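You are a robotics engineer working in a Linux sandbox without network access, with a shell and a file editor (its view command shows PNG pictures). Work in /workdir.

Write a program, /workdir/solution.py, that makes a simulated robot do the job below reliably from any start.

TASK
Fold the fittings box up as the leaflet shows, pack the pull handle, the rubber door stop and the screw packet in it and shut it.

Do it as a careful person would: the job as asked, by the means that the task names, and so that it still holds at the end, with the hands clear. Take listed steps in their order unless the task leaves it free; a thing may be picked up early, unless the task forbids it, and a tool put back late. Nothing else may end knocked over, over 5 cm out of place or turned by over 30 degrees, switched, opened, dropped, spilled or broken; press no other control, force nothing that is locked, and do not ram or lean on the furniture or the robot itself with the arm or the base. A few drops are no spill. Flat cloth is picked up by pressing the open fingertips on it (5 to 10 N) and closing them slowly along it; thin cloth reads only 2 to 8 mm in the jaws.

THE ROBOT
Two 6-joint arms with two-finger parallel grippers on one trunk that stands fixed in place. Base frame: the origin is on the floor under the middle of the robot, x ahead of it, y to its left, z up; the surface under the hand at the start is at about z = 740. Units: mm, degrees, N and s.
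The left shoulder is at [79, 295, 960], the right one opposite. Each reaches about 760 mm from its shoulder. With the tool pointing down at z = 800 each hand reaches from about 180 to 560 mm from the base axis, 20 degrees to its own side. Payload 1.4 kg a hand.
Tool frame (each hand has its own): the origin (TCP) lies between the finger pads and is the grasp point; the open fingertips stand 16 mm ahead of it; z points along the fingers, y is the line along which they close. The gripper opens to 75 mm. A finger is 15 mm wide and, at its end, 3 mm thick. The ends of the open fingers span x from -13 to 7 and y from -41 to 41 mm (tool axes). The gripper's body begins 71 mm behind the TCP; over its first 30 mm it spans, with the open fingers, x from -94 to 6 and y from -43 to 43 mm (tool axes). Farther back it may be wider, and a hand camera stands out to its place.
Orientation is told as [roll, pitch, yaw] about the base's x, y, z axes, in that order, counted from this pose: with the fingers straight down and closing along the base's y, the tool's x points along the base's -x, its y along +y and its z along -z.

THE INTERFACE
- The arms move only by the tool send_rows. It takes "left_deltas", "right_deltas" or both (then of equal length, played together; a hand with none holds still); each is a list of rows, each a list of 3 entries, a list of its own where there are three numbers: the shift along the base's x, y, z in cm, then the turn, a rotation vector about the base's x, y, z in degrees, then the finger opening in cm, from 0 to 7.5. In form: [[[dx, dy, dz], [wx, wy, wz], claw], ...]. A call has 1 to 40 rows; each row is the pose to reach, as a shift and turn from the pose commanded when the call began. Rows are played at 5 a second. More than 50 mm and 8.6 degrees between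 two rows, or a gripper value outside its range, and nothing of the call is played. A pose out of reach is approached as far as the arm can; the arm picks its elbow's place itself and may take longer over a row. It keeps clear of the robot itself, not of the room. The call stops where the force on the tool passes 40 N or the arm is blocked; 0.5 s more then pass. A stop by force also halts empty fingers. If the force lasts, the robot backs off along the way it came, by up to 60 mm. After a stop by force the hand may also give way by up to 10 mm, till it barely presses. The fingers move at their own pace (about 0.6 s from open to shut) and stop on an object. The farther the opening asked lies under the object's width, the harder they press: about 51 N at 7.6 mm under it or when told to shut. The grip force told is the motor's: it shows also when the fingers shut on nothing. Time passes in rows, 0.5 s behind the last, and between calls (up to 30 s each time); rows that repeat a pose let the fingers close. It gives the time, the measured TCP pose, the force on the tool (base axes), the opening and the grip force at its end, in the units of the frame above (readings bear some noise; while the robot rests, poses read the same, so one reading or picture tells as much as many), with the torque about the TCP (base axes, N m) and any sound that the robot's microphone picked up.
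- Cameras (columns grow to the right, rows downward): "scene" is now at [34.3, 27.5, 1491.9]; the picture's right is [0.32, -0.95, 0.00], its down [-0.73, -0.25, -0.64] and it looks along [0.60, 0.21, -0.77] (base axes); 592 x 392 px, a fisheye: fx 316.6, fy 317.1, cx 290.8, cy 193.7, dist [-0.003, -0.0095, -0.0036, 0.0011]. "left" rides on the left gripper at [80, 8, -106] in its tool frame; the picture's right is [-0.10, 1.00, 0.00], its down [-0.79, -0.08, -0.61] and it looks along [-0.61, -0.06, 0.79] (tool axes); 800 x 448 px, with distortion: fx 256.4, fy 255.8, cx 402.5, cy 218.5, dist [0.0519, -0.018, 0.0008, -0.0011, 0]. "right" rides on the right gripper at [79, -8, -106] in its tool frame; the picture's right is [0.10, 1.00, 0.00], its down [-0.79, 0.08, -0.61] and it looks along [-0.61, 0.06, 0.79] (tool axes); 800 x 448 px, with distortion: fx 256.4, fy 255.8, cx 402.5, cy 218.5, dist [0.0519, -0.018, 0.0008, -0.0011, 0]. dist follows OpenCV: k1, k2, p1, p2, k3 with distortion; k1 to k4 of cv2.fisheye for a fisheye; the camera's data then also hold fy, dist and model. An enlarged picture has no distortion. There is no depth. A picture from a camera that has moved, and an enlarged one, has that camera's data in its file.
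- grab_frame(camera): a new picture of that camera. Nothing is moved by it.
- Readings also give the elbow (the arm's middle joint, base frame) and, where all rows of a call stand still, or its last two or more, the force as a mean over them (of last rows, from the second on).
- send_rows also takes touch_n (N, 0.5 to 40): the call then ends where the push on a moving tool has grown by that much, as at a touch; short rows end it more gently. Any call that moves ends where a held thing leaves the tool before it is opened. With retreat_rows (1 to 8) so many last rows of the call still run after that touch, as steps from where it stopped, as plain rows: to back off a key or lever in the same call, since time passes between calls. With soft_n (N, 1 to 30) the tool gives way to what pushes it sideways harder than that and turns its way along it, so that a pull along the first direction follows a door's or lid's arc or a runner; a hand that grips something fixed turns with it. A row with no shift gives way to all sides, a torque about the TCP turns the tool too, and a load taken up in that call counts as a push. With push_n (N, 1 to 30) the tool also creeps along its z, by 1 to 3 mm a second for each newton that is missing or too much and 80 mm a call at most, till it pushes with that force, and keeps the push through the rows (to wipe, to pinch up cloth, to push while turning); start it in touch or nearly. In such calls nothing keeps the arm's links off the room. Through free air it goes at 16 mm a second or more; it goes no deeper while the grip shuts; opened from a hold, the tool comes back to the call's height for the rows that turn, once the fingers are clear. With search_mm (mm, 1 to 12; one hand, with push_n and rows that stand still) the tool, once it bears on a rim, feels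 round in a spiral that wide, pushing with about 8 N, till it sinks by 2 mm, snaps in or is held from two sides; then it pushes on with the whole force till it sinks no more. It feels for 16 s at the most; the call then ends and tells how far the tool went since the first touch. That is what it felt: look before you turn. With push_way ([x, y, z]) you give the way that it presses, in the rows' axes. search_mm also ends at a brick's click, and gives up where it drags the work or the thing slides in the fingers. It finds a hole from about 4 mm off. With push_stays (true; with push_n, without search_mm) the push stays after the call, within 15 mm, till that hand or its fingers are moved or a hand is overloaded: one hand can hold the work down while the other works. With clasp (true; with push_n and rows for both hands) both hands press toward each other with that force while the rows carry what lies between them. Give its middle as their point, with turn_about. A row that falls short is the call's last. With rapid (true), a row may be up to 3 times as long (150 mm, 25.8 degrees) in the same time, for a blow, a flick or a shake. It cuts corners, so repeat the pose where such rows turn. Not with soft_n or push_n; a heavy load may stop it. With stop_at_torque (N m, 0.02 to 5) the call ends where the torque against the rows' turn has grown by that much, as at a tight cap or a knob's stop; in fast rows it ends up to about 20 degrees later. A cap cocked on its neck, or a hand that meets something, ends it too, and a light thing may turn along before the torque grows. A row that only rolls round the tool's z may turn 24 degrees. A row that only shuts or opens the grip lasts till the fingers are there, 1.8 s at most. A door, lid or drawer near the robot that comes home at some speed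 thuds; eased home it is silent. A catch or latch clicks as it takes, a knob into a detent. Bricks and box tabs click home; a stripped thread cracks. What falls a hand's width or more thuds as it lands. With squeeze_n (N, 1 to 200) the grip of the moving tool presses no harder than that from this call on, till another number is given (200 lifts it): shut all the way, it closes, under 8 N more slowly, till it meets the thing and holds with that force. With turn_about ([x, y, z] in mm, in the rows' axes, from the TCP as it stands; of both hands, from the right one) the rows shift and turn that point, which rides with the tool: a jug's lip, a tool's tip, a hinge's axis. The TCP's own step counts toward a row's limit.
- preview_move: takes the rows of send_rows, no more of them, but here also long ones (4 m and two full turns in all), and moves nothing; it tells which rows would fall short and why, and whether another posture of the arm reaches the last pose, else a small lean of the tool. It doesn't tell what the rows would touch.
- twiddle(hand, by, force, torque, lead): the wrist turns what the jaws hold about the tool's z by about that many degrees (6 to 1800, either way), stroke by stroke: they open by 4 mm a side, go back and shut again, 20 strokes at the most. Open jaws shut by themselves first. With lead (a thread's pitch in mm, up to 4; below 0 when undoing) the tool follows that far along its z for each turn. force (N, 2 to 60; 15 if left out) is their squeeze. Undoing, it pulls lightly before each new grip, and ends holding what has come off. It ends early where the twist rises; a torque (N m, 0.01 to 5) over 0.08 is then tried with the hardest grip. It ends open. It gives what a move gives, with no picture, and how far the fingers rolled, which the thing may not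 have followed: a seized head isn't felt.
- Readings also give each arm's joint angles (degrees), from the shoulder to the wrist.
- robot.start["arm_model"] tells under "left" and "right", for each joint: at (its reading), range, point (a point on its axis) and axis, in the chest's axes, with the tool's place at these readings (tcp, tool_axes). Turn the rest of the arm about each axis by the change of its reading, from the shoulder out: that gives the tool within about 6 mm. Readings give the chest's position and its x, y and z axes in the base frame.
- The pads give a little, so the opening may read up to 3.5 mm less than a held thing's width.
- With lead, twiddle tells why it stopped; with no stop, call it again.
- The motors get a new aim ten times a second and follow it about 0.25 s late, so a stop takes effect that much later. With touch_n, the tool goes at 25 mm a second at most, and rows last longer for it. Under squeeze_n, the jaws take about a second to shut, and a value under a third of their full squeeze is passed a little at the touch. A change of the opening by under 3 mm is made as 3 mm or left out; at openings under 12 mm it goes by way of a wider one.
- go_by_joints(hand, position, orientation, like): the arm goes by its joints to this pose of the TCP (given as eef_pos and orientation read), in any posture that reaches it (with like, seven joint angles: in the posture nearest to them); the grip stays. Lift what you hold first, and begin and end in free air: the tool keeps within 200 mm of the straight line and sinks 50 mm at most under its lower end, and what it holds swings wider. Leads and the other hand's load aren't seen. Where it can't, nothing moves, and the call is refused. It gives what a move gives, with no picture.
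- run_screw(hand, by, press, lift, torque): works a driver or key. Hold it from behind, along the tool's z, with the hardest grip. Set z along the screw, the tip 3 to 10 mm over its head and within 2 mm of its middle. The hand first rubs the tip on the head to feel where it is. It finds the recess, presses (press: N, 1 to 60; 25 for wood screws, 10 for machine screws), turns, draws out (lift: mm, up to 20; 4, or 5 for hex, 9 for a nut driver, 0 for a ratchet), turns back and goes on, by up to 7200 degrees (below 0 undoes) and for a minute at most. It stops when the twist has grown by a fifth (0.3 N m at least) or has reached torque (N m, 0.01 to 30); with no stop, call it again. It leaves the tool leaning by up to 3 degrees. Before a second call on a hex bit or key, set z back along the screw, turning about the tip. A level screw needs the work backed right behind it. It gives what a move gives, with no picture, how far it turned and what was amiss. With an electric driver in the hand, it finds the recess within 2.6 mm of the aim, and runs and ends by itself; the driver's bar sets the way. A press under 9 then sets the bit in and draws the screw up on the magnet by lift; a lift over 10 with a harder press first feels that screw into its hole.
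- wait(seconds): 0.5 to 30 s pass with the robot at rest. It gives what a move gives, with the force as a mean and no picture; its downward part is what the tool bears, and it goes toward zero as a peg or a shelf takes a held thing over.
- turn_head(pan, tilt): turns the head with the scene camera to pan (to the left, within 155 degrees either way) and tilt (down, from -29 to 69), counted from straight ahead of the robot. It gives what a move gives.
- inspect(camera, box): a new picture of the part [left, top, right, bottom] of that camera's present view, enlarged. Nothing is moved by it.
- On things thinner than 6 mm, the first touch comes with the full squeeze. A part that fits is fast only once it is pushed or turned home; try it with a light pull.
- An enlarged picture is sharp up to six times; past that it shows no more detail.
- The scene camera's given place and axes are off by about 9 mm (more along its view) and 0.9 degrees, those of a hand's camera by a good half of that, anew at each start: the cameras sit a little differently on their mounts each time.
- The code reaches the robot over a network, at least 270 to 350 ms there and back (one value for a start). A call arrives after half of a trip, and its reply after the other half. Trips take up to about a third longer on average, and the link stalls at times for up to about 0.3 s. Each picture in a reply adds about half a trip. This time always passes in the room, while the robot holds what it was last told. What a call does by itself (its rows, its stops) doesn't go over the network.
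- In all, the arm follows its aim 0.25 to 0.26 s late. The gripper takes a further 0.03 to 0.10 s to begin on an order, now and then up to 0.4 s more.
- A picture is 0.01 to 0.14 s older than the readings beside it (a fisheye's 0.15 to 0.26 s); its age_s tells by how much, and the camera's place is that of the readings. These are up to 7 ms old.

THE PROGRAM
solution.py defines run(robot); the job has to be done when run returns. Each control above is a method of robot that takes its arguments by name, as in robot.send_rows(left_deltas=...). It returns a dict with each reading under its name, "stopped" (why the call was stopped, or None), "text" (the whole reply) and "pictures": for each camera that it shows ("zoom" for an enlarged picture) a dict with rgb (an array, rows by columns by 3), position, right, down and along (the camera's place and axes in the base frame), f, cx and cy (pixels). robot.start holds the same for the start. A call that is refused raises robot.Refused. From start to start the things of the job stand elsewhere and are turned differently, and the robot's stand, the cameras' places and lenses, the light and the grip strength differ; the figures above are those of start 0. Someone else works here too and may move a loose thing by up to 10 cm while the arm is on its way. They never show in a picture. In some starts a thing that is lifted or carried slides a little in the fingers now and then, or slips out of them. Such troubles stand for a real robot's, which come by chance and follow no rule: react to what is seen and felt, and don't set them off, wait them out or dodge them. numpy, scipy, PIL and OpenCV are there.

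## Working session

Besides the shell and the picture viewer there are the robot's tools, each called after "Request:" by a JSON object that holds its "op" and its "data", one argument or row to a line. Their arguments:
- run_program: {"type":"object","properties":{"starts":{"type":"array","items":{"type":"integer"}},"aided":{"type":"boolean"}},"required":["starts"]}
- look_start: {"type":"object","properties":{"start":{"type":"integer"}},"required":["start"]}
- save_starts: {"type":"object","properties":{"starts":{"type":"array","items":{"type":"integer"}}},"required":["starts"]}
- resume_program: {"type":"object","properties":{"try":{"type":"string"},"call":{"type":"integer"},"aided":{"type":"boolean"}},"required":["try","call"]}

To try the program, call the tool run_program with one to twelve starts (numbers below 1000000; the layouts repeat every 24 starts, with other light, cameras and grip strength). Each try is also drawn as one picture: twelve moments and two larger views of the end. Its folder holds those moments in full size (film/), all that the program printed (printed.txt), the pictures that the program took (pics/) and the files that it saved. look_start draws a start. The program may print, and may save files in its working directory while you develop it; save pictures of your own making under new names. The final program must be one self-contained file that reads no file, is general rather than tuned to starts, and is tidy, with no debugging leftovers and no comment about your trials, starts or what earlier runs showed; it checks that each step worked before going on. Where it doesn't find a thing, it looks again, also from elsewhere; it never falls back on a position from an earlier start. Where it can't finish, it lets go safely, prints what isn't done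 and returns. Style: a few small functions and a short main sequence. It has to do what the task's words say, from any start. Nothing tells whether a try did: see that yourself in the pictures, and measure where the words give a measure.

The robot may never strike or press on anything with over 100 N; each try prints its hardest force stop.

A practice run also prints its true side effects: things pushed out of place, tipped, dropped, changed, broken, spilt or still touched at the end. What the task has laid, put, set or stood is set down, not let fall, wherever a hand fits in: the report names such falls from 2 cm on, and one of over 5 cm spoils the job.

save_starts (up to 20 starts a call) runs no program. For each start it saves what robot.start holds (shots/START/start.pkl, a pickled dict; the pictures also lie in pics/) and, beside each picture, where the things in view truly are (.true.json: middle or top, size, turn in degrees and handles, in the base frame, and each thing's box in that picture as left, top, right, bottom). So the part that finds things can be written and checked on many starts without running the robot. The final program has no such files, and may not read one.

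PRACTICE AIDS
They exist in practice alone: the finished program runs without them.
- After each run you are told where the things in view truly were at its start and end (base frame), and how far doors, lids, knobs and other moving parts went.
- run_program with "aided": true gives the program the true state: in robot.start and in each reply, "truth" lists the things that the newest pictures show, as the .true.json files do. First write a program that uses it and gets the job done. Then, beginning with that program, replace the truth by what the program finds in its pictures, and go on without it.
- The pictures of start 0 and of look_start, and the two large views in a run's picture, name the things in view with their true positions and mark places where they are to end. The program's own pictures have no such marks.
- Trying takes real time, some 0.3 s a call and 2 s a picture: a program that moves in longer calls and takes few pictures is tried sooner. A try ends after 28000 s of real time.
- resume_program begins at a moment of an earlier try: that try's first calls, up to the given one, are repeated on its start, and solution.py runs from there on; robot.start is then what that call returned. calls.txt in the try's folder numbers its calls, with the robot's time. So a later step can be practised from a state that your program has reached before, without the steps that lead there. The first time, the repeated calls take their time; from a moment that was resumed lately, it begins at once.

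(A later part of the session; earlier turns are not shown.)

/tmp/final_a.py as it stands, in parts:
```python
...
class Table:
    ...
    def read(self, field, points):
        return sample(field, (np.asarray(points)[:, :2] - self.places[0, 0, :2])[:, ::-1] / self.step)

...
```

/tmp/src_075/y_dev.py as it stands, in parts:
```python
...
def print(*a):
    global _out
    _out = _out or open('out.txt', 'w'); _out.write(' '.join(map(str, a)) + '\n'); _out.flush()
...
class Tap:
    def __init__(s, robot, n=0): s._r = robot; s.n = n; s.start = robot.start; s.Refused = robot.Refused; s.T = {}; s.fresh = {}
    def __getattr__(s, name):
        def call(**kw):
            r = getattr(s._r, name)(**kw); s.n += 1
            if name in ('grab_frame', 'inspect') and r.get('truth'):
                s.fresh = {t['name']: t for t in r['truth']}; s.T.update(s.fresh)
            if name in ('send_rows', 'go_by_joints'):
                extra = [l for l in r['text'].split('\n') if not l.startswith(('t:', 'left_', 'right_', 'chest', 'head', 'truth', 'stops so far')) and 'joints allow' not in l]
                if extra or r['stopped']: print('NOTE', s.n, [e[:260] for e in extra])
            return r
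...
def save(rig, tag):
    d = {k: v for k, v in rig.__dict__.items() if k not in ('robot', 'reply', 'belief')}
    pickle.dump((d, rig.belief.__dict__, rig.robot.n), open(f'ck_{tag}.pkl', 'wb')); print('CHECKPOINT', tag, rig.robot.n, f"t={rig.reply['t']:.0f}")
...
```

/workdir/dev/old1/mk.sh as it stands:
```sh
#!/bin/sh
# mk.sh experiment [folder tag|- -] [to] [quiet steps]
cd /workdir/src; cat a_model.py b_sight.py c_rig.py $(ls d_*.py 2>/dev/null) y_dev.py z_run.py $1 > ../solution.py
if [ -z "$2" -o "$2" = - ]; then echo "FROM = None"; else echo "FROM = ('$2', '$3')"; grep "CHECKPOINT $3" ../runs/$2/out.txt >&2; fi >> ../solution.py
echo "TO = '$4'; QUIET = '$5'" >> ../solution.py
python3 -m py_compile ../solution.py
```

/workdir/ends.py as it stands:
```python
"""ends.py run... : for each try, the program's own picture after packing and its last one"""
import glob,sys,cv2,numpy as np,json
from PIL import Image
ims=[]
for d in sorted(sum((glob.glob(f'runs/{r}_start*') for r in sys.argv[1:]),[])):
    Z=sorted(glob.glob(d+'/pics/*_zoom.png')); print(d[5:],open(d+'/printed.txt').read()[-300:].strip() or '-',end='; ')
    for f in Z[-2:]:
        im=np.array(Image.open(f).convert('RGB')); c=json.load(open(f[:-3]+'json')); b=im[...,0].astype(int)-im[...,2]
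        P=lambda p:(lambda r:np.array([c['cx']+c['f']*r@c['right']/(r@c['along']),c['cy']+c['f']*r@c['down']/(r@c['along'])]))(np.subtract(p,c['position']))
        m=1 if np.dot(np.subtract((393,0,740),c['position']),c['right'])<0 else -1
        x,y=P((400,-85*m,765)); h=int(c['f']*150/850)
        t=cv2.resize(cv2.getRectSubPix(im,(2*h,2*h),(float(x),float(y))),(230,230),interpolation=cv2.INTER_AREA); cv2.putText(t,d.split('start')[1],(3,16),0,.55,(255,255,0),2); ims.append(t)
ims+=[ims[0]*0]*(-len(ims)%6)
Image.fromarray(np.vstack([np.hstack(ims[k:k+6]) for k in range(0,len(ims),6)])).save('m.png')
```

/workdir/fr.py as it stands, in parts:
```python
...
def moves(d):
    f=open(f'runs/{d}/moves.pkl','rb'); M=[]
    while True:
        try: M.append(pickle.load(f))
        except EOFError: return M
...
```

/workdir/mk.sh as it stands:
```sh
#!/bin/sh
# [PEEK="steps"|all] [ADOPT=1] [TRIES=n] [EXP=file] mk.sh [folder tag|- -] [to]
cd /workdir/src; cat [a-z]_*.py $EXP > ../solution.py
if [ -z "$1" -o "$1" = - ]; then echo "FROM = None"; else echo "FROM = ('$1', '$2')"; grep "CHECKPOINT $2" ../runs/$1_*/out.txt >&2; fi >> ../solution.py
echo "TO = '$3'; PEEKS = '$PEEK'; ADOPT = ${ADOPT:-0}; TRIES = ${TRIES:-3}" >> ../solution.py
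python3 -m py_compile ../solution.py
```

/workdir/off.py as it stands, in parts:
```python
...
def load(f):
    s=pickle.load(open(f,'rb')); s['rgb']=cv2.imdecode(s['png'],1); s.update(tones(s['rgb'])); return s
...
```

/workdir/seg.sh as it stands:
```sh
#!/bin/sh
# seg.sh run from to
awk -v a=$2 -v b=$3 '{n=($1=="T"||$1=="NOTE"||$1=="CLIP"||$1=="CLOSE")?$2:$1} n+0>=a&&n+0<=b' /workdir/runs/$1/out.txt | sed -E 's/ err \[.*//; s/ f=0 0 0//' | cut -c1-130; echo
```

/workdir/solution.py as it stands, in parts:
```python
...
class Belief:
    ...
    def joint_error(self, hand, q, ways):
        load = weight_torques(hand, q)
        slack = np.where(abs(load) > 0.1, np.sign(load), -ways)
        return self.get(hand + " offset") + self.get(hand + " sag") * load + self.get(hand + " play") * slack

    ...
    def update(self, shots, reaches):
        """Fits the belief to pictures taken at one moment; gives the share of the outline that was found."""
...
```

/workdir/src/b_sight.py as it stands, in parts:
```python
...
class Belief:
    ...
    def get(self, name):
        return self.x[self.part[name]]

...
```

View /workdir/m.png

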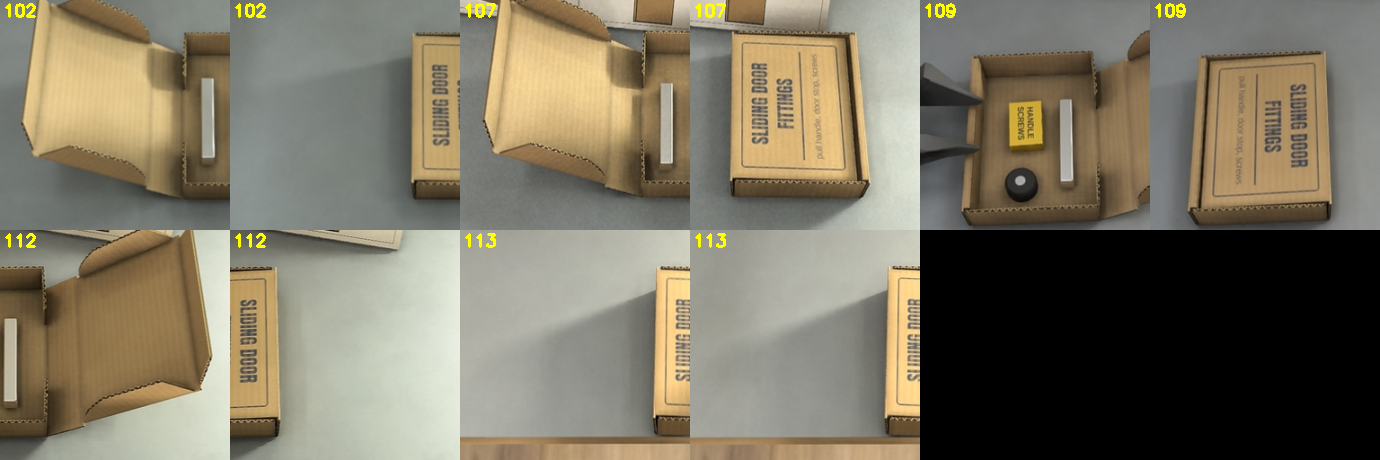

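View /workdir/runs/081_start109/film.png

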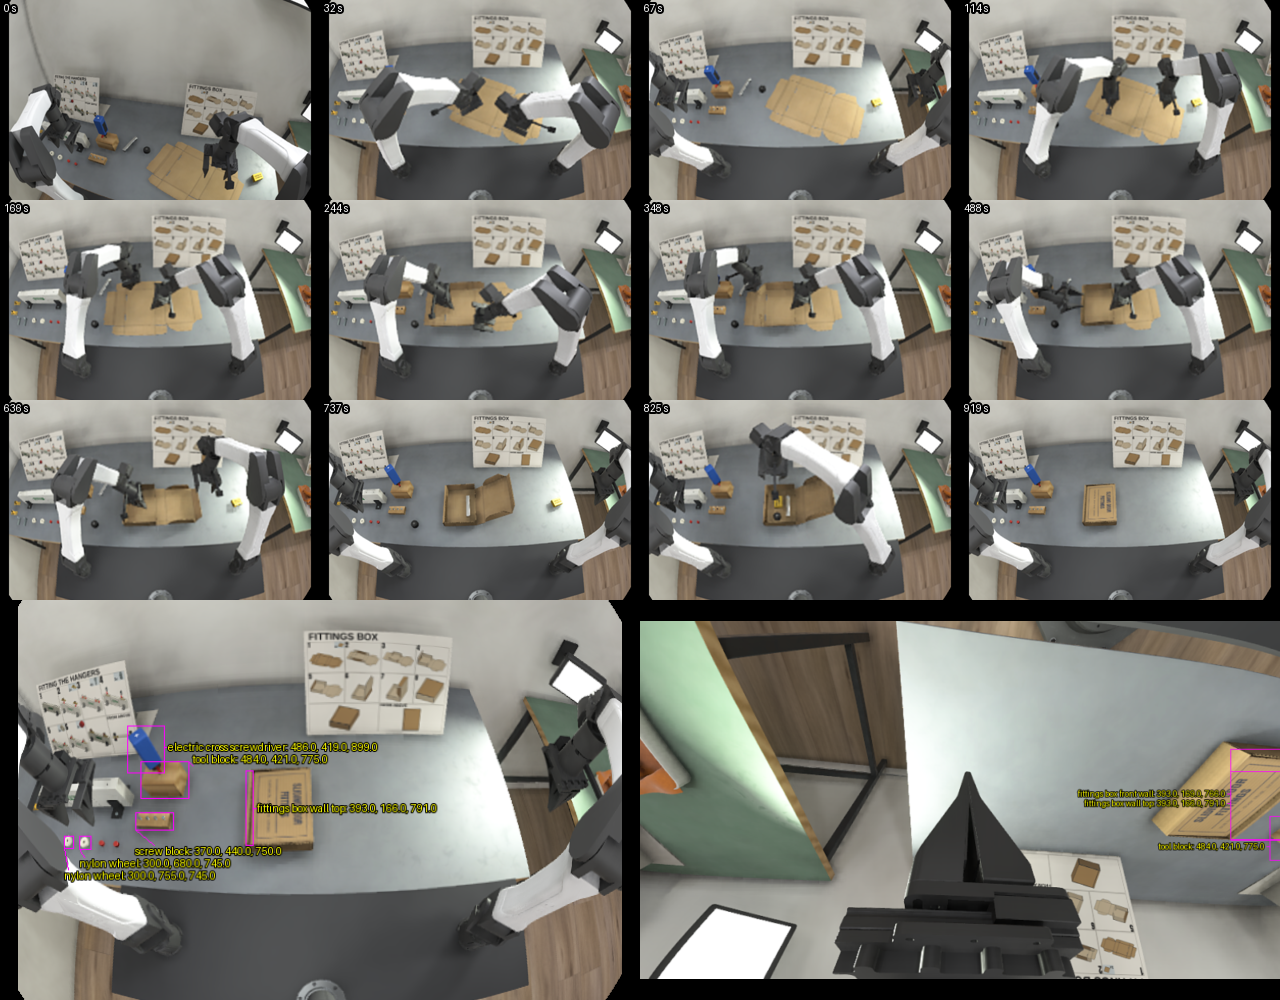

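```bash
cd /workdir; python3 - <<'P'
s=open('ends.py').read()
s=s.replace("m=1 if np.dot(np.subtract((393,0,740),c['position']),c['right'])<0 else -1","m=-1 if int(d.split('start')[1])%24 in (2,3,4,10,13,15,16,18,21) else 1")
open('ends.py','w').write(s)
s=open('src/y_dev.py').read()
s=s.replace("""            if name in ('send_rows', 'go_by_joints'):
""","""            for t in r.get('truth') or []:
                if 'screwdriver' in t['name']:
                    now = np.array([*t['centre'], t['yaw'], t['tilt']], float)
                    if abs(now - s.fresh_sd).max() > .5: print('DRIVER', s.n, name, now.round().astype(int).tolist()); s.fresh_sd = now
            if name in ('send_rows', 'go_by_joints'):
""").replace("s.T = {}; s.fresh = {}","s.T = {}; s.fresh = {}; s.fresh_sd = 0")
open('src/y_dev.py','w').write(s)
P
cat ed.py; ADOPT=0 PEEK="" TRIES=3 ./mk.sh - -
```

```text
def sub(f,*pairs):
    f=f if '/' in f or f.endswith('.py') else __import__('glob').glob(f'/workdir/src/{f}_*.py')[0]
    s=open(f).read()
    for a,b in zip(pairs[::2],pairs[1::2]):
        assert a in s,(f,a); s=s.replace(a,b)
    open(f,'w').write(s)
def put(f,text):
    """replace (or append) top-level defs / methods by name"""
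    import re,glob
    f=glob.glob(f'/workdir/src/{f}_*.py')[0]; s=open(f).read(); text=text.strip('\n')
    ind=re.match(' *',text)[0]; name=re.match(r' *((def|class) \w+)',text)[1]
    m=re.search(rf'^{ind}{name}\b.*?(?=\n+ {{0,{len(ind)}}}\S|\n*\Z)',s,re.S|re.M); assert m,name
    open(f,'w').write(s[:m.start()]+text+s[m.end():])
```

Request:
{"op": "run_program", "data": {
  "starts": [109,102,112],
  "aided": true
}}

```text
start 109: the program crashed; ended at 4 s after 1 calls; force stops 0; side effects: none; picture: runs/082_start109/film.png
truly, at the start (base frame, mm): fittings box middle [411.0, -31.0, 741.0], turned 157.0 degrees; pull handle middle [513.0, 295.0, 750.0], turned 158.0 degrees; fittings box inside top [410.0, -32.0, 743.0], turned 157.0 degrees; rubber door stop middle [498.0, 194.0, 750.0], turned 140.0 degrees; screw packet middle [404.0, -429.0, 750.0], turned 107.0 degrees; fittings box back wall middle [371.0, -124.0, 741.0], turned to -0.0 degrees (shut 90.0, open 0.0); fittings box right back ear middle [255.0, -74.0, 741.0], turned to 0.0 degrees (shut 90.0, open 0.0); fittings box lid middle [333.0, -212.0, 741.0], turned to 0.0 degrees (shut 90.0, open 0.0); fittings box right lid wing middle [226.0, -170.0, 741.0], turned to 0.0 degrees (shut 90.0, open 0.0); electric cross screwdriver middle [484.0, 420.0, 899.0], turned -90.0 degrees; fittings box right side middle [295.0, 19.0, 741.0], turned to 0.0 degrees (shut 90.0, open 0.0); hanger screw middle [370.0, 453.0, 762.0], turned 0.0 degrees; hanger screw middle [370.0, 478.0, 762.0], turned 0.0 degrees; hanger screw middle [370.0, 428.0, 762.0], turned 0.0 degrees; fittings box lid flap middle [297.0, -296.0, 741.0], turned to 0.0 degrees (shut 90.0, open 0.0);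 hanger screw middle [370.0, 403.0, 762.0], turned 0.0 degrees
truly, at the end (base frame, mm): fittings box middle [411.0, -31.0, 741.0], turned 157.0 degrees; pull handle middle [513.0, 295.0, 750.0], turned 158.0 degrees; fittings box inside top [410.0, -32.0, 743.0], turned 157.0 degrees; rubber door stop middle [498.0, 194.0, 750.0], turned 140.0 degrees; screw packet middle [404.0, -429.0, 750.0], turned 107.0 degrees; electric cross screwdriver middle [484.0, 420.0, 899.0], turned -90.0 degrees; hanger screw middle [370.0, 453.0, 762.0], turned 0.0 degrees; hanger screw middle [370.0, 478.0, 762.0], turned 0.0 degrees; hanger screw middle [370.0, 428.0, 762.0], turned 0.0 degrees; hanger screw middle [370.0, 403.0, 762.0], turned 0.0 degrees; way bar (green end pushed in: it drives in; red: o middle [479.0, 420.0, 848.0], slid to 5.0 (shut -5.0, open 5.0); hub cap middle [300.0, 555.0, 745.0], turned 0.0 degrees; screw block middle [370.0, 440.0, 750.0], turned -90.0 degrees; hub cap middle [300.0, 610.0, 745.0], turned 0.0 degrees; electric cross screwdriver shaft middle [485.0, 420.0, 795.0], turned to -0.0 degrees (shut 0.0, open 360.0); fittings box lid flap middle [297.0, -296.0, 741.0], turned to 0.0 degrees (shut 90.0, open 0.0)
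truly, parts that move: fittings box back wall turns from 90 (shut) to 0 (open) degrees: -0 at the start, -0 to -0 on the way, -0 at the end; fittings box right back ear turns from 90 (shut) to 0 (open) degrees: 0 at the start, 0 to 0 on the way, 0 at the end; fittings box lid turns from 90 (shut) to 0 (open) degrees: 0 at the start, 0 to 0 on the way, 0 at the end; fittings box right lid wing turns from 90 (shut) to 0 (open) degrees: 0 at the start, 0 to 0 on the way, 0 at the end; fittings box right side turns from 90 (shut) to 0 (open) degrees: 0 at the start, 0 to 0 on the way, 0 at the end; fittings box lid flap turns from 90 (shut) to 0 (open) degrees: 0 at the start, 0 to 0 on the way, 0 at the end; way bar (green end pushed in: it drives in; red: o slides from -5 (shut) to 5 (open) mm: 5 at the start, 5 to 5 on the way, 5 at the end; electric cross screwdriver shaft turns from 0 (shut) to 360 (open) degrees: -0 at the start, -0 to -0 on the way, -0 at the end
Traceback (most recent call last):
  File "solution.py", line 1780, in run
    try: attempt(rig, f, TRIES)
         ~~~~~~~^^^^^^^^^^^^^^^
  File "solution.py", line 1615, in attempt
    return step(rig)
  File "solution.py", line 889, in calibrate
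    find_box(rig)
    ~~~~~~~~^^^^^
  File "solution.py", line 869, in find_box
    hands_aside(rig)
    ~~~~~~~~~~~^^^^^
  File "solution.py", line 842, in hands_aside
    rig.move(ways)
    ~~~~~~~~^^^^^^
  File "solution.py", line 1686, in move
    r = _move(s, ways, *a, **kw)
  File "solution.py", line 713, in move
    self.play(rows + rows[-1:] * hold, options)
    ~~~~~~~~~^^^^^^^^^^^^^^^^^^^^^^^^^^^^^^^^^^
  File "solution.py", line 1682, in play
    return _play(s, rows, options)
  File "solution.py", line 732, in play
    self.reply = self.robot.send_rows(**deltas, **options)
                 ~~~~~~~~~~~~~~~~~~~~^^^^^^^^^^^^^^^^^^^^^
  File "solution.py", line 1648, in call
    now = np.array([*t['centre'], t['yaw'], t['tilt']], float)
                                  ~^^^^^^^
KeyError: 'yaw'

start 102: the program crashed; ended at 4 s after 1 calls; force stops 0; side effects: none; picture: runs/082_start102/film.png
truly, at the start (base frame, mm): fittings box middle [443.0, -149.0, 741.0], turned -4.0 degrees; pull handle middle [544.0, 216.0, 750.0], turned -77.0 degrees; fittings box inside top [443.0, -147.0, 743.0], turned -4.0 degrees; rubber door stop middle [256.0, 159.0, 750.0], turned -69.0 degrees; screw packet middle [472.0, -443.0, 750.0], turned -23.0 degrees; fittings box left front ear middle [310.0, -242.0, 741.0], turned to -0.0 degrees (shut 90.0, open 0.0); fittings box left side middle [317.0, -140.0, 741.0], turned to 0.0 degrees (shut 90.0, open 0.0); fittings box front wall middle [436.0, -250.0, 741.0], turned to -0.0 degrees (shut 90.0, open 0.0); fittings box wall top middle [434.0, -278.0, 741.0], turned to -0.0 degrees (shut 90.0, open 0.0); fittings box inner wall middle [432.0, -305.0, 741.0], turned to -0.0 degrees (shut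 90.0, open 0.0); fittings box left lid wing middle [342.0, 59.0, 741.0], turned to 0.0 degrees (shut 90.0, open 0.0); fittings box left back ear middle [325.0, -40.0, 741.0], turned to 0.0 degrees (shut 90.0, open 0.0); fittings box back wall middle [450.0, -48.0, 741.0], turned to -0.0 degrees (shut 90.0, open 0.0); fittings box lid middle [457.0, 48.0, 741.0], turned to 0.0 degrees (shut 90.0, open 0.0); fittings box right front ear middle [562.0, -260.0, 741.0], turned to -0.0 degrees (shut 90.0, open 0.0); fittings box lid flap middle [464.0, 139.0, 741.0], turned to 0.0 degrees (shut 90.0, open 0.0)
truly, at the end (base frame, mm): fittings box middle [443.0, -149.0, 741.0], turned -4.0 degrees; pull handle middle [544.0, 216.0, 750.0], turned -77.0 degrees; fittings box inside top [443.0, -147.0, 743.0], turned -4.0 degrees; rubber door stop middle [256.0, 159.0, 750.0], turned -69.0 degrees; screw packet middle [472.0, -443.0, 750.0], turned -23.0 degrees; electric cross screwdriver middle [484.0, 420.0, 899.0], turned -90.0 degrees; hanger screw middle [370.0, 478.0, 762.0], turned 0.0 degrees; hanger screw middle [370.0, 453.0, 762.0], turned 0.0 degrees; hanger screw middle [370.0, 428.0, 762.0], turned 0.0 degrees; hanger screw middle [370.0, 403.0, 762.0], turned 0.0 degrees; hub cap middle [300.0, 555.0, 745.0], turned 0.0 degrees; way bar (green end pushed in: it drives in; red: o middle [479.0, 420.0, 848.0], slid to 5.0 (shut -5.0, open 5.0); screw block middle [370.0, 440.0, 750.0], turned -90.0 degrees; hub cap middle [300.0, 610.0, 745.0], turned 0.0 degrees; electric cross screwdriver shaft middle [485.0, 420.0, 795.0], turned to -0.0 degrees (shut 0.0, open 360.0); tool block middle [485.0, 420.0, 775.0], turned -90.0 degrees
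truly, parts that move: fittings box left front ear turns from 90 (shut) to 0 (open) degrees: -0 at the start, -0 to -0 on the way, -0 at the end; fittings box left side turns from 90 (shut) to 0 (open) degrees: 0 at the start, 0 to 0 on the way, 0 at the end; fittings box front wall turns from 90 (shut) to 0 (open) degrees: -0 at the start, -0 to -0 on the way, -0 at the end; fittings box wall top turns from 90 (shut) to 0 (open) degrees: -0 at the start, -0 to -0 on the way, -0 at the end; fittings box inner wall turns from 90 (shut) to 0 (open) degrees: -0 at the start, -0 to -0 on the way, -0 at the end; fittings box left lid wing turns from 90 (shut) to 0 (open) degrees: 0 at the start, 0 to 0 on the way, 0 at the end; fittings box left back ear turns from 90 (shut) to 0 (open) degrees: 0 at the start, 0 to 0 on the way, 0 at the end; fittings box back wall turns from 90 (shut) to 0 (open) degrees: -0 at the start, -0 to -0 on the way, -0 at the end
Traceback (most recent call last):
  File "solution.py", line 1780, in run
    try: attempt(rig, f, TRIES)
         ~~~~~~~^^^^^^^^^^^^^^^
  File "solution.py", line 1615, in attempt
    return step(rig)
  File "solution.py", line 889, in calibrate
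    find_box(rig)
    ~~~~~~~~^^^^^
  File "solution.py", line 869, in find_box
    hands_aside(rig)
    ~~~~~~~~~~~^^^^^
  File "solution.py", line 842, in hands_aside
    rig.move(ways)
    ~~~~~~~~^^^^^^
  File "solution.py", line 1686, in move
    r = _move(s, ways, *a, **kw)
  File "solution.py", line 713, in move
    self.play(rows + rows[-1:] * hold, options)
    ~~~~~~~~~^^^^^^^^^^^^^^^^^^^^^^^^^^^^^^^^^^
  File "solution.py", line 1682, in play
    return _play(s, rows, options)
  File "solution.py", line 732, in play
    self.reply = self.robot.send_rows(**deltas, **options)
                 ~~~~~~~~~~~~~~~~~~~~^^^^^^^^^^^^^^^^^^^^^
  File "solution.py", line 1648, in call
    now = np.array([*t['centre'], t['yaw'], t['tilt']], float)
                                  ~^^^^^^^
KeyError: 'yaw'

start 112: the program crashed; ended at 5 s after 1 calls; force stops 0; side effects: none; picture: runs/082_start112/film.png
truly, at the start (base frame, mm): fittings box middle [404.0, 161.0, 741.0], turned 176.0 degrees; pull handle middle [454.0, 377.0, 750.0], turned 19.0 degrees; fittings box inside top [404.0, 159.0, 743.0], turned 176.0 degrees; rubber door stop middle [410.0, 481.0, 750.0], turned 89.0 degrees; screw packet middle [599.0, -309.0, 750.0], turned -8.0 degrees; fittings box right lid wing middle [275.0, -31.0, 741.0], turned to 0.0 degrees (shut 90.0, open 0.0); fittings box right back ear middle [272.0, 69.0, 741.0], turned to 0.0 degrees (shut 90.0, open 0.0); fittings box right front ear middle [285.0, 271.0, 741.0], turned to -0.0 degrees (shut 90.0, open 0.0); fittings box lid middle [391.0, -36.0, 741.0], turned to 0.0 degrees (shut 90.0, open 0.0); fittings box right side middle [278.0, 169.0, 741.0], turned to 0.0 degrees (shut 90.0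, open 0.0); fittings box back wall middle [397.0, 60.0, 741.0], turned to -0.0 degrees (shut 90.0, open 0.0); fittings box front wall middle [411.0, 262.0, 741.0], turned to -0.0 degrees (shut 90.0, open 0.0); fittings box wall top middle [413.0, 290.0, 741.0], turned to -0.0 degrees (shut 90.0, open 0.0); fittings box inner wall middle [415.0, 317.0, 741.0], turned to -0.0 degrees (shut 90.0, open 0.0); fittings box lid flap middle [385.0, -127.0, 741.0], turned to 0.0 degrees (shut 90.0, open 0.0); fittings box left lid wing middle [506.0, -47.0, 741.0], turned to 0.0 degrees (shut 90.0, open 0.0)
truly, at the end (base frame, mm): fittings box middle [404.0, 161.0, 741.0], turned 176.0 degrees; pull handle middle [454.0, 377.0, 750.0], turned 19.0 degrees; fittings box inside top [404.0, 159.0, 743.0], turned 176.0 degrees; rubber door stop middle [410.0, 481.0, 750.0], turned 89.0 degrees; screw packet middle [599.0, -309.0, 750.0], turned -8.0 degrees; electric cross screwdriver middle [484.0, 570.0, 899.0], turned -90.0 degrees; hanger screw middle [370.0, 553.0, 762.0], turned 0.0 degrees; hanger screw middle [370.0, 578.0, 762.0], turned 0.0 degrees; way bar (green end pushed in: it drives in; red: o middle [479.0, 570.0, 848.0], slid to 5.0 (shut -5.0, open 5.0); hanger screw middle [370.0, 603.0, 762.0], turned 0.0 degrees; screw block middle [370.0, 590.0, 750.0], turned -90.0 degrees; hanger screw middle [370.0, 628.0, 762.0], turned 0.0 degrees; fittings box right front ear middle [285.0, 271.0, 741.0], turned to -0.0 degrees (shut 90.0, open 0.0); electric cross screwdriver shaft middle [485.0, 570.0, 795.0], turned to -0.0 degrees (shut 0.0, open 360.0); fittings box inner wall middle [415.0, 317.0, 741.0], turned to -0.0 degrees (shut 90.0, open 0.0); tool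 block middle [485.0, 570.0, 775.0], turned -90.0 degrees
truly, parts that move: fittings box right lid wing turns from 90 (shut) to 0 (open) degrees: 0 at the start, 0 to 0 on the way, 0 at the end; fittings box right back ear turns from 90 (shut) to 0 (open) degrees: 0 at the start, 0 to 0 on the way, 0 at the end; fittings box right front ear turns from 90 (shut) to 0 (open) degrees: -0 at the start, -0 to -0 on the way, -0 at the end; fittings box lid turns from 90 (shut) to 0 (open) degrees: 0 at the start, 0 to 0 on the way, 0 at the end; fittings box right side turns from 90 (shut) to 0 (open) degrees: 0 at the start, 0 to 0 on the way, 0 at the end; fittings box back wall turns from 90 (shut) to 0 (open) degrees: -0 at the start, -0 to -0 on the way, -0 at the end; fittings box front wall turns from 90 (shut) to 0 (open) degrees: -0 at the start, -0 to -0 on the way, -0 at the end; fittings box wall top turns from 90 (shut) to 0 (open) degrees: -0 at the start, -0 to -0 on the way, -0 at the end
Traceback (most recent call last):
  File "solution.py", line 1780, in run
    try: attempt(rig, f, TRIES)
         ~~~~~~~^^^^^^^^^^^^^^^
  File "solution.py", line 1615, in attempt
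    return step(rig)
  File "solution.py", line 889, in calibrate
    find_box(rig)
    ~~~~~~~~^^^^^
  File "solution.py", line 869, in find_box
    hands_aside(rig)
    ~~~~~~~~~~~^^^^^
  File "solution.py", line 842, in hands_aside
    rig.move(ways)
    ~~~~~~~~^^^^^^
  File "solution.py", line 1686, in move
    r = _move(s, ways, *a, **kw)
  File "solution.py", line 713, in move
    self.play(rows + rows[-1:] * hold, options)
    ~~~~~~~~~^^^^^^^^^^^^^^^^^^^^^^^^^^^^^^^^^^
  File "solution.py", line 1682, in play
    return _play(s, rows, options)
  File "solution.py", line 732, in play
    self.reply = self.robot.send_rows(**deltas, **options)
                 ~~~~~~~~~~~~~~~~~~~~^^^^^^^^^^^^^^^^^^^^^
  File "solution.py", line 1648, in call
    now = np.array([*t['centre'], t['yaw'], t['tilt']], float)
                                  ~^^^^^^^
KeyError: 'yaw'
```

```bash
cd /workdir; sed -i "s/if 'screwdriver' in t\['name'\]:/if t['name'].endswith('screwdriver'):/; s/t\['yaw'\], t\['tilt'\]\], float)/t.get('yaw', 0), t.get('tilt', 0)], float)/" src/y_dev.py; grep -n "screwdriver" -A2 src/y_dev.py; ADOPT=0 PEEK="" TRIES=3 ./mk.sh - -
```

```text
17:                if t['name'].endswith('screwdriver'):
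18-                    now = np.array([*t['centre'], t.get('yaw', 0), t.get('tilt', 0)], float)
19-                    if abs(now - s.fresh_sd).max() > .5: print('DRIVER', s.n, name, now.round().astype(int).tolist()); s.fresh_sd = now
```

Request:
{"op": "run_program", "data": {
  "starts": [109,102,112],
  "aided": true
}}

```text
start 109: the program ran to its end; ended at 921 s after 319 calls; force stops 0; side effects: none; picture: runs/083_start109/film.png
truly, at the start (base frame, mm): fittings box middle [411.0, -31.0, 741.0], turned 157.0 degrees; pull handle middle [513.0, 295.0, 750.0], turned 158.0 degrees; fittings box inside top [410.0, -32.0, 743.0], turned 157.0 degrees; rubber door stop middle [498.0, 194.0, 750.0], turned 140.0 degrees; screw packet middle [404.0, -429.0, 750.0], turned 107.0 degrees; fittings box back wall middle [371.0, -124.0, 741.0], turned to -0.0 degrees (shut 90.0, open 0.0); fittings box right back ear middle [255.0, -74.0, 741.0], turned to 0.0 degrees (shut 90.0, open 0.0); fittings box lid middle [333.0, -212.0, 741.0], turned to 0.0 degrees (shut 90.0, open 0.0); fittings box right lid wing middle [226.0, -170.0, 741.0], turned to 0.0 degrees (shut 90.0, open 0.0); electric cross screwdriver middle [484.0, 420.0, 899.0], turned -90.0 degrees; fittings box right side middle [295.0, 19.0, 741.0], turned to 0.0 degrees (shut 90.0, open 0.0); hanger screw middle [370.0, 453.0, 762.0], turned 0.0 degrees; hanger screw middle [370.0, 478.0, 762.0], turned 0.0 degrees; hanger screw middle [370.0, 428.0, 762.0], turned 0.0 degrees; fittings box lid flap middle [297.0, -296.0, 741.0], turned to 0.0 degrees (shut 90.0, open 0.0); hanger screw middle [370.0, 403.0, 762.0], turned 0.0 degrees
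truly, at the end (base frame, mm): fittings box middle [393.0, 94.0, 741.0], turned -178.0 degrees; pull handle middle [388.0, 57.0, 753.0], turned -177.0 degrees; fittings box inside top [394.0, 92.0, 743.0], turned -178.0 degrees; rubber door stop middle [334.0, 109.0, 753.0], turned 156.0 degrees; electric cross screwdriver middle [485.0, 421.0, 899.0], turned -90.0 degrees; hanger screw middle [370.0, 478.0, 762.0], turned 0.0 degrees; hanger screw middle [370.0, 453.0, 762.0], turned 0.0 degrees; hanger screw middle [370.0, 428.0, 762.0], turned 0.0 degrees; hub cap middle [300.0, 555.0, 745.0], turned 0.0 degrees; screw block middle [370.0, 440.0, 750.0], turned -90.0 degrees; tool block middle [485.0, 420.0, 775.0], turned -90.0 degrees; nylon wheel middle [300.0, 680.0, 745.0], turned -90.0 degrees; nylon wheel middle [300.0, 755.0, 745.0], turned -90.0 degrees; fittings box wall top middle [391.0, 168.0, 791.0], turned to 87.7 degrees (shut 90.0, open 0.0); fittings box front wall middle [391.0, 171.0, 766.0], turned to 89.4 degrees (shut 90.0, open 0.0); fittings box inner wall middle [391.0, 164.0, 767.0], turned to 91.5 degrees (shut 90.0, open 0.0)
truly, parts that move: fittings box back wall turns from 90 (shut) to 0 (open) degrees: -0 at the start, -0.1 to 90.5 on the way, 87.6 at the end; fittings box right back ear turns from 90 (shut) to 0 (open) degrees: 0 at the start, -8 to 165.5 on the way, 89.6 at the end; fittings box lid turns from 90 (shut) to 0 (open) degrees: 0 at the start, -0.2 to 95 on the way, 95 at the end; fittings box right lid wing turns from 90 (shut) to 0 (open) degrees: 0 at the start, 0 to 172 on the way, 90.6 at the end; fittings box right side turns from 90 (shut) to 0 (open) degrees: 0 at the start, 0 to 139 on the way, 89.7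 at the end; fittings box lid flap turns from 90 (shut) to 0 (open) degrees: 0 at the start, 0 to 107.9 on the way, 84.7 at the end; way bar (green end pushed in: it drives in; red: o slides from -5 (shut) to 5 (open) mm: 5 at the start, 5 to 5 on the way, 5 at the end; electric cross screwdriver shaft turns from 0 (shut) to 360 (open) degrees: -0 at the start, -0 to -0 on the way, 0 at the end

start 102: the program ran to its end; ended at 952 s after 335 calls; force stops 0; side effects: none; picture: runs/083_start102/film.png
truly, at the start (base frame, mm): fittings box middle [443.0, -149.0, 741.0], turned -4.0 degrees; pull handle middle [544.0, 216.0, 750.0], turned -77.0 degrees; fittings box inside top [443.0, -147.0, 743.0], turned -4.0 degrees; rubber door stop middle [256.0, 159.0, 750.0], turned -69.0 degrees; screw packet middle [472.0, -443.0, 750.0], turned -23.0 degrees; fittings box left front ear middle [310.0, -242.0, 741.0], turned to -0.0 degrees (shut 90.0, open 0.0); fittings box left side middle [317.0, -140.0, 741.0], turned to 0.0 degrees (shut 90.0, open 0.0); fittings box front wall middle [436.0, -250.0, 741.0], turned to -0.0 degrees (shut 90.0, open 0.0); fittings box wall top middle [434.0, -278.0, 741.0], turned to -0.0 degrees (shut 90.0, open 0.0); fittings box inner wall middle [432.0, -305.0, 741.0], turned to -0.0 degrees (shut 90.0, open 0.0); fittings box left lid wing middle [342.0, 59.0, 741.0], turned to 0.0 degrees (shut 90.0, open 0.0); fittings box left back ear middle [325.0, -40.0, 741.0], turned to 0.0 degrees (shut 90.0, open 0.0); fittings box back wall middle [450.0, -48.0, 741.0], turned to -0.0 degrees (shut 90.0, open 0.0); fittings box lid middle [457.0, 48.0, 741.0], turned to 0.0 degrees (shut 90.0, open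 0.0); fittings box right front ear middle [562.0, -260.0, 741.0], turned to -0.0 degrees (shut 90.0, open 0.0); fittings box lid flap middle [464.0, 139.0, 741.0], turned to 0.0 degrees (shut 90.0, open 0.0)
truly, at the end (base frame, mm): fittings box middle [399.0, -95.0, 741.0], turned -1.0 degrees; rubber door stop middle [341.0, -103.0, 753.0], turned -11.0 degrees; electric cross screwdriver middle [486.0, 421.0, 899.0], turned -90.0 degrees; hanger screw middle [370.0, 478.0, 762.0], turned 0.0 degrees; hanger screw middle [370.0, 453.0, 762.0], turned 0.0 degrees; hanger screw middle [370.0, 428.0, 762.0], turned 0.0 degrees; hanger screw middle [370.0, 403.0, 762.0], turned 0.0 degrees; way bar (green end pushed in: it drives in; red: o middle [481.0, 421.0, 849.0], slid to 5.0 (shut -5.0, open 5.0); screw block middle [370.0, 440.0, 750.0], turned -90.0 degrees; tool block middle [485.0, 420.0, 775.0], turned -90.0 degrees; nylon wheel middle [300.0, 680.0, 745.0], turned -90.0 degrees; nylon wheel middle [300.0, 755.0, 745.0], turned -90.0 degrees; fittings box wall top middle [397.0, -168.0, 791.0], turned to 87.5 degrees (shut 90.0, open 0.0); fittings box front wall middle [397.0, -172.0, 766.0], turned to 89.4 degrees (shut 90.0, open 0.0); fittings box inner wall middle [398.0, -165.0, 767.0], turned to 91.6 degrees (shut 90.0, open 0.0); fittings box lid flap middle [398.0, -160.0, 765.0], turned to 84.9 degrees (shut 90.0, open 0.0)
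truly, parts that move: fittings box left front ear turns from 90 (shut) to 0 (open) degrees: -0 at the start, -8.4 to 137 on the way, 89.6 at the end; fittings box left side turns from 90 (shut) to 0 (open) degrees: 0 at the start, 0 to 139.3 on the way, 89.6 at the end; fittings box front wall turns from 90 (shut) to 0 (open) degrees: -0 at the start, -0.1 to 93.2 on the way, 89.4 at the end; fittings box wall top turns from 90 (shut) to 0 (open) degrees: -0 at the start, -0.1 to 90.7 on the way, 87.5 at the end; fittings box inner wall turns from 90 (shut) to 0 (open) degrees: -0 at the start, -0.1 to 108.2 on the way, 91.6 at the end; fittings box left lid wing turns from 90 (shut) to 0 (open) degrees: 0 at the start, 0 to 172 on the way, 90.2 at the end; fittings box left back ear turns from 90 (shut) to 0 (open) degrees: 0 at the start, -8.4 to 164.6 on the way, 89.5 at the end; fittings box back wall turns from 90 (shut) to 0 (open) degrees: -0 at the start, -0.2 to 90.6 on the way, 87.6 at the end

start 112: the program ran to its end; ended at 925 s after 317 calls; force stops 0; side effects: hg tools power was pushed out of place; picture: runs/083_start112/film.png
truly, at the start (base frame, mm): fittings box middle [404.0, 161.0, 741.0], turned 176.0 degrees; pull handle middle [454.0, 377.0, 750.0], turned 19.0 degrees; fittings box inside top [404.0, 159.0, 743.0], turned 176.0 degrees; rubber door stop middle [410.0, 481.0, 750.0], turned 89.0 degrees; screw packet middle [599.0, -309.0, 750.0], turned -8.0 degrees; fittings box right lid wing middle [275.0, -31.0, 741.0], turned to 0.0 degrees (shut 90.0, open 0.0); fittings box right back ear middle [272.0, 69.0, 741.0], turned to 0.0 degrees (shut 90.0, open 0.0); fittings box right front ear middle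 [285.0, 271.0, 741.0], turned to -0.0 degrees (shut 90.0, open 0.0); fittings box lid middle [391.0, -36.0, 741.0], turned to 0.0 degrees (shut 90.0, open 0.0); fittings box right side middle [278.0, 169.0, 741.0], turned to 0.0 degrees (shut 90.0, open 0.0); fittings box back wall middle [397.0, 60.0, 741.0], turned to -0.0 degrees (shut 90.0, open 0.0); fittings box front wall middle [411.0, 262.0, 741.0], turned to -0.0 degrees (shut 90.0, open 0.0); fittings box wall top middle [413.0, 290.0, 741.0], turned to -0.0 degrees (shut 90.0, open 0.0); fittings box inner wall middle [415.0, 317.0, 741.0], turned to -0.0 degrees (shut 90.0, open 0.0); fittings box lid flap middle [385.0, -127.0, 741.0], turned to 0.0 degrees (shut 90.0, open 0.0); fittings box left lid wing middle [506.0, -47.0, 741.0], turned to 0.0 degrees (shut 90.0, open 0.0)
truly, at the end (base frame, mm): fittings box middle [403.0, 84.0, 741.0], turned 179.0 degrees; rubber door stop middle [343.0, 108.0, 753.0], turned 9.0 degrees; electric cross screwdriver middle [477.0, 579.0, 899.0], turned -64.0 degrees; way bar (green end pushed in: it drives in; red: o middle [474.0, 575.0, 848.0], slid to 5.0 (shut -5.0, open 5.0); screw block middle [370.0, 590.0, 750.0], turned -90.0 degrees; electric cross screwdriver shaft middle [480.0, 576.0, 795.0], turned to -54.3 degrees (shut 0.0, open 360.0); tool block middle [480.0, 575.0, 775.0], turned -95.0 degrees; hub cap middle [300.0, 705.0, 745.0], turned 0.0 degrees; hub cap middle [300.0, 760.0, 745.0], turned 0.0 degrees; fittings box wall top middle [405.0, 158.0, 791.0], turned to 86.0 degrees (shut 90.0, open 0.0); fittings box front wall middle [405.0, 161.0, 766.0], turned to 89.4 degrees (shut 90.0, open 0.0); fittings box inner wall middle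 [405.0, 154.0, 767.0], turned to 93.2 degrees (shut 90.0, open 0.0); fittings box lid flap middle [405.0, 149.0, 764.0], turned to 84.7 degrees (shut 90.0, open 0.0)
truly, parts that move: fittings box right lid wing turns from 90 (shut) to 0 (open) degrees: 0 at the start, 0 to 172 on the way, 90.5 at the end; fittings box right back ear turns from 90 (shut) to 0 (open) degrees: 0 at the start, -11.1 to 164.4 on the way, 89.6 at the end; fittings box right front ear turns from 90 (shut) to 0 (open) degrees: -0 at the start, -11.2 to 138.4 on the way, 89.6 at the end; fittings box lid turns from 90 (shut) to 0 (open) degrees: 0 at the start, -0.3 to 95 on the way, 95 at the end; fittings box right side turns from 90 (shut) to 0 (open) degrees: 0 at the start, 0 to 140.1 on the way, 89.7 at the end; fittings box back wall turns from 90 (shut) to 0 (open) degrees: -0 at the start, -0.7 to 90.5 on the way, 87.6 at the end; fittings box front wall turns from 90 (shut) to 0 (open) degrees: -0 at the start, -0.1 to 91.6 on the way, 89.4 at the end; fittings box wall top turns from 90 (shut) to 0 (open) degrees: -0 at the start, -0.4 to 86.2 on the way, 86 at the end
```

```bash
cd /workdir; for s in 109 102 112; do echo == $s; grep -E "^(DRIVER|CHECK|PICK|NOTE|FAILED|   found)" runs/083_start$s/out.txt | cut -c1-130 | sed 's/CHECKPOINT/@/' | tr '\n' ';'; echo; done; python3 - <<'P'
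import json,glob
for f in glob.glob('shots/13/pics/*scene*.true.json')+glob.glob('shots/13/*scene*.true.json'):
    J=json.load(open(f))
    for t in (J if isinstance(J,list) else J.get('things',[])):
        if not t['name'].startswith('fittings'): print({k:v for k,v in t.items() if k not in('box',)})
P
```

```text
== 109
DRIVER 1 send_rows [484, 420, 899, -90, 0];@ calibrate 25 t=52;   found 29 pull [514,287,156] 0.87/0.48 e8 rubb [498,188,0] 0.86/0.46 e6 scre [395,-433,102] 0.85/0.26 e10;PICK 37 rubb c0 p12 g35;   found 46 rubb [304,316,0] 0.88/0.46 e5;@ clear_table 47 t=96;@ fold_sides 85 t=228;@ fold_back_ears 109 t=296;DRIVER 131 send_rows [485, 421, 899, -90, 0];@ fold_front_ears 133 t=364;NOTE 170 ['heard: click, click'];NOTE 176 ['heard: click, click'];@ fold_front 178 t=501;@ fold_wings 207 t=593;@ fold_flap 222 t=634;@ raise_back 240 t=686;PICK 253 pull c15 p12 g16;   found 262 pull [388,50,0] 0.87/0.47 e4;PICK 270 rubb c0 p12 g35;   found 279 rubb [334,102,0] 0.93/0.45 e4;PICK 287 scre c24 p12 g40;   found 296 scre [411,101,6] 0.91/0.17 e5;@ pack 296 t=832;@ shut 318 t=909;
== 102
DRIVER 1 send_rows [484, 420, 899, -90, 0];@ calibrate 25 t=52;   found 29 pull [535,217,102] 0.88/0.44 e9 rubb [248,160,0] 0.89/0.47 e8 scre [468,-437,156] 0.69/0.37 e7;PICK 37 pull c17 p0 g16;   found 46 pull [546,254,0] 0.88/0.44 e9;PICK 56 rubb c1 p12 g36;   found 65 rubb [320,281,0] 0.88/0.47 e9;@ clear_table 66 t=142;@ fold_sides 100 t=259;@ fold_back_ears 124 t=327;@ fold_front_ears 148 t=396;NOTE 183 ['heard: click, click'];@ fold_front 190 t=513;@ fold_wings 223 t=619;@ fold_flap 238 t=660;NOTE 242 ['the left forearm leant on something, up to 6 N'];DRIVER 256 send_rows [486, 421, 899, -90, 0];@ raise_back 256 t=713;PICK 269 pull c0 p12 g16;   found 278 pull [388,-45,177] 0.89/0.41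 e6;PICK 286 rubb c0 p12 g36;   found 295 rubb [335,-99,0] 0.90/0.47 e5;PICK 303 scre c16 p12 g39;   found 312 scre [410,-110,0] 0.91/0.32 e5;@ pack 312 t=863;@ shut 334 t=940;
== 112
DRIVER 1 send_rows [484, 570, 899, -90, 0];@ calibrate 25 t=54;   found 29 pull [443,379,21] 0.92/0.59 e12 rubb2 [391,476,140] 0.73/0.48 e19 scre [599,-304,174] 0.73/0.30 e5;PICK 37 pull c0 p12 g16;   found 46 pull [505,368,0] 0.91/0.63 e12 rubb [397,485,0] 0.76/0.48 e13;@ clear_table 47 t=98;@ fold_sides 80 t=208;@ fold_back_ears 104 t=277;@ fold_front_ears 128 t=345;NOTE 171 ['heard: click, click'];@ fold_front 173 t=489;@ fold_wings 202 t=582;@ fold_flap 217 t=624;@ raise_back 234 t=676;PICK 247 pull c0 p12 g16;   found 256 pull [388,53,0] 0.84/0.41 e5;DRIVER 260 send_rows [485, 573, 899, -89, 1];NOTE 260 ['the left forearm leant on something, up to 6 N'];DRIVER 262 send_rows [479, 578, 899, -60, 2];NOTE 262 ['the left forearm leant on something, up to 6 N'];DRIVER 263 send_rows [477, 579, 899, -64, 2];PICK 264 rubb c15 p12 g35;   found 273 rubb [336,108,0] 0.90/0.51 e6;PICK 281 scre c21 p20 g39;   found 290 scre [418,105,0] 0.90/0.28 e7;@ pack 290 t=825;@ shut 316 t=913;
{'name': 'pull handle', 'centre': [513.0, 295.0, 750.0], 'size': [112.0, 16.0, 21.0], 'yaw': 158.0, 'tilt': 0, 'foot_top_z': [740.0, 761.0]}
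{'name': 'rubber door stop', 'centre': [498.0, 194.0, 750.0], 'size': [38.0, 38.0, 21.0], 'yaw': 140.0, 'tilt': 0, 'foot_top_z': [740.0, 761.0]}
{'name': 'screw packet', 'centre': [404.0, -429.0, 750.0], 'size': [60.0, 40.0, 20.0], 'yaw': 107.0, 'tilt': 0, 'foot_top_z': [740.0, 760.0]}
```

```bash
cd /workdir; ./seg.sh 083_start109 122 133;  ./seg.sh 083_start102 240 245; ./seg.sh 083_start112 257 264; cat > clr.py <<'P'
"""clr.py run_startN x y : ball-model clearance of the left arm to the screwdriver at the end of each move"""
import sys,os,pickle,glob,numpy as np
run=sys.argv[1]; n=int(run.split('start')[1]); os.makedirs(f'/tmp/dry_start{n}',exist_ok=True); os.chdir(f'/tmp/dry_start{n}')
G={'__name__':'sol'}; exec(open('/workdir/solution.py').read(),G)
turn,Y,Z,_S=G['turn'],G['Y'],G['Z'],G['_S']; sx,sy=map(float,sys.argv[2:4])
B=G['Belief']([0,0,0],1); B.__dict__.update(pickle.load(open(f'/workdir/runs/{run}/ck_calibrate.pkl','rb'))[1])
def balls(h,q,g):
    S=np.r_[_S,[[0,x,s*(g/2+y),z,r] for s in (1,-1) for x,y,z,r in ((3,2,12,4),(0,8,-15,9),(-8,15,-52,16),(-50,10,-55,12))]]
    p,a,F=G['chain'](h,q); f=S[:,0].astype(int); Rs=np.array([F,turn(q[0]*Z)@turn(sum(q[1:4])*Y),turn(q[0]*Z)@turn(sum(q[1:3])*Y)])
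    return p[[-1,4,3]][f]+np.einsum('kij,kj->ki',Rs[f],S[:,1:4]*[1,G['SIDE'][h],1]),S[:,4]
f=open(f'/workdir/runs/{run}/moves.pkl','rb')
try:
    while 1:
        k,h,aim,cmd,q,ways,last,_=pickle.load(f)
        if h=='left':
            C,r=balls(h,q+B.joint_error(h,q,ways),last[6]); c=np.hypot(np.maximum(0,np.hypot(C[:,0]-sx,C[:,1]-sy)-21),np.maximum(0,C[:,2]-966))-r; j=c.argmin()
            if c[j]<float(sys.argv[4]): print(k,round(c[j]),'ball',j,C[j].round().tolist(),last[:6].round().tolist())
except EOFError: pass
P
python3 clr.py 083_start109 482 413 30; echo;  python3 clr.py 083_start102 476 421 30; echo; python3 clr.py 083_start112 472 572 30
```

```text
   T 122 nfe=75 x=393 y=100 | saw ns=66 nfe=78 fit 0.94
   T 123  | saw ffe=0 fit 0.92
124 l at=133 -103 12 o=270 -1 36 d=-5 -1 2 F=2 0 -7 g=72
125 l at=65 -63 28 o=270 5 36 d=-1 1 -1 f=0 1 0 F=-4 1 2 g=72
126 l at=92 -127 81 o=270 5 36 d=0 -1 0 F=0 -1 2 g=72
127 l at=110 -128 24 o=270 0 25 d=-1 0 -1 F=-1 1 -2 g=60
128 l at=99 -52 24 o=270 0 25 d=-1 -2 -1 F=6 3 0 g=60
129 l at=88 -52 24 o=270 0 25 d=6 -1 2 F=-7 0 0 g=31
130 l at=99 -80 79 o=270 0 25 d=3 0 2 F=-1 1 2 g=50
131 l at=0 -205 115 o=270 0 0 d=1 0 -1 F=-4 -1 1 g=50
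   T 132 fs=67 | saw fs=70(67) ffe=74 fit 0.91
133 r at=0 335 115 o=180 0 0 d=1 1 2 F=0 0 2 g=0

240 r at=-15 30 3 o=180 0 36 d=-4 -3 -3 f=0 0 -16 F=0 0 -18 g=0
   T 241 y=-91 | saw  fit 0.95
NOTE 242 ['the left forearm leant on something, up to 6 N']
242 l at=-30 287 17 o=185 11 -49 d=-3 0 0 F=1 -6 -7 g=40
243 l at=-30 287 17 o=185 11 -49 d=1 1 -2 F=-2 -2 2 g=6
245 l at=-30 185 182 o=180 10 2 d=3 0 -2 F=3 -4 3 g=3

258 l at=-4 -389 81 o=104 3 -12 d=-1 0 0 F=-1 -1 -2 g=75
NOTE 260 ['the left forearm leant on something, up to 6 N']
260 l at=-4 -401 36 o=104 3 -12 d=1 0 1 F=0 -1 -3 g=69
NOTE 262 ['the left forearm leant on something, up to 6 N']
262 l at=-2 -407 2 o=104 3 -12 d=1 3 0 F=1 -2 -2 g=69
263 l at=-2 -407 2 o=104 3 -12 d=2 4 0 F=0 -2 -4 g=36
264 l at=-4 -389 85 o=104 3 -12 d=1 1 1 F=1 0 2 g=35

127 25 ball 7 [489.0, 358.0, 849.0] [110.0, -128.0, 24.0, 270.0, 0.0, 25.0]
142 13 ball 11 [441.0, 365.0, 919.0] [-20.0, -188.0, 2.0, 177.0, 11.0, 35.0]
177 13 ball 3 [435.0, 404.0, 961.0] [0.0, -205.0, 115.0, 92.0, 0.0, 0.0]
316 24 ball 18 [439.0, 377.0, 926.0] [0.0, -205.0, 115.0, 180.0, 0.0, 0.0]

250 12 ball 12 [391.0, 373.0, 940.0] [-75.0, 305.0, 16.0, 180.0, 0.0, -52.0]
316 12 ball 12 [399.0, 366.0, 989.0] [-65.0, 300.0, 65.0, 180.0, 0.0, -52.0]

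258 12 ball 3 [463.0, 526.0, 942.0] [-4.0, -389.0, 81.0, 104.0, 3.0, -12.0]
260 1 ball 3 [466.0, 537.0, 900.0] [-4.0, -401.0, 36.0, 104.0, 3.0, -12.0]
262 -2 ball 3 [470.0, 539.0, 863.0] [-2.0, -407.0, 2.0, 104.0, 3.0, -12.0]
263 -3 ball 3 [469.0, 540.0, 864.0] [-2.0, -407.0, 2.0, 104.0, 3.0, -12.0]
264 13 ball 3 [465.0, 524.0, 947.0] [-4.0, -389.0, 85.0, 104.0, 3.0, -12.0]
```

```bash
cd /workdir; python3 - <<'P'
import glob,numpy as np,cv2
from PIL import Image
D={}
for d in sorted(glob.glob('runs/0[78]*_start*')):
    f=sorted(glob.glob(d+'/pics/*_scene.png'))
    if len(f)>3: D[int(d.split('start')[1])]=f
ims=[]
for k in sorted(D):
    f=[x for x in D[k] if int(x.split('/')[-1][:3])>1][0]
    im=np.array(Image.open(f).convert('RGB'))[60:260,20:220].copy(); cv2.putText(im,str(k),(3,16),0,.55,(255,255,0),2); ims.append(im)
ims+=[ims[0]*0]*(-len(ims)%8)
Image.fromarray(np.vstack([np.hstack(ims[k:k+8]) for k in range(0,len(ims),8)])).save('m.png'); print(sorted(D))
P
```

```text
[0, 1, 2, 3, 4, 5, 6, 7, 8, 9, 10, 11, 12, 13, 14, 15, 16, 17, 18, 19, 20, 21, 22, 23, 102, 107, 109, 112, 113]
```

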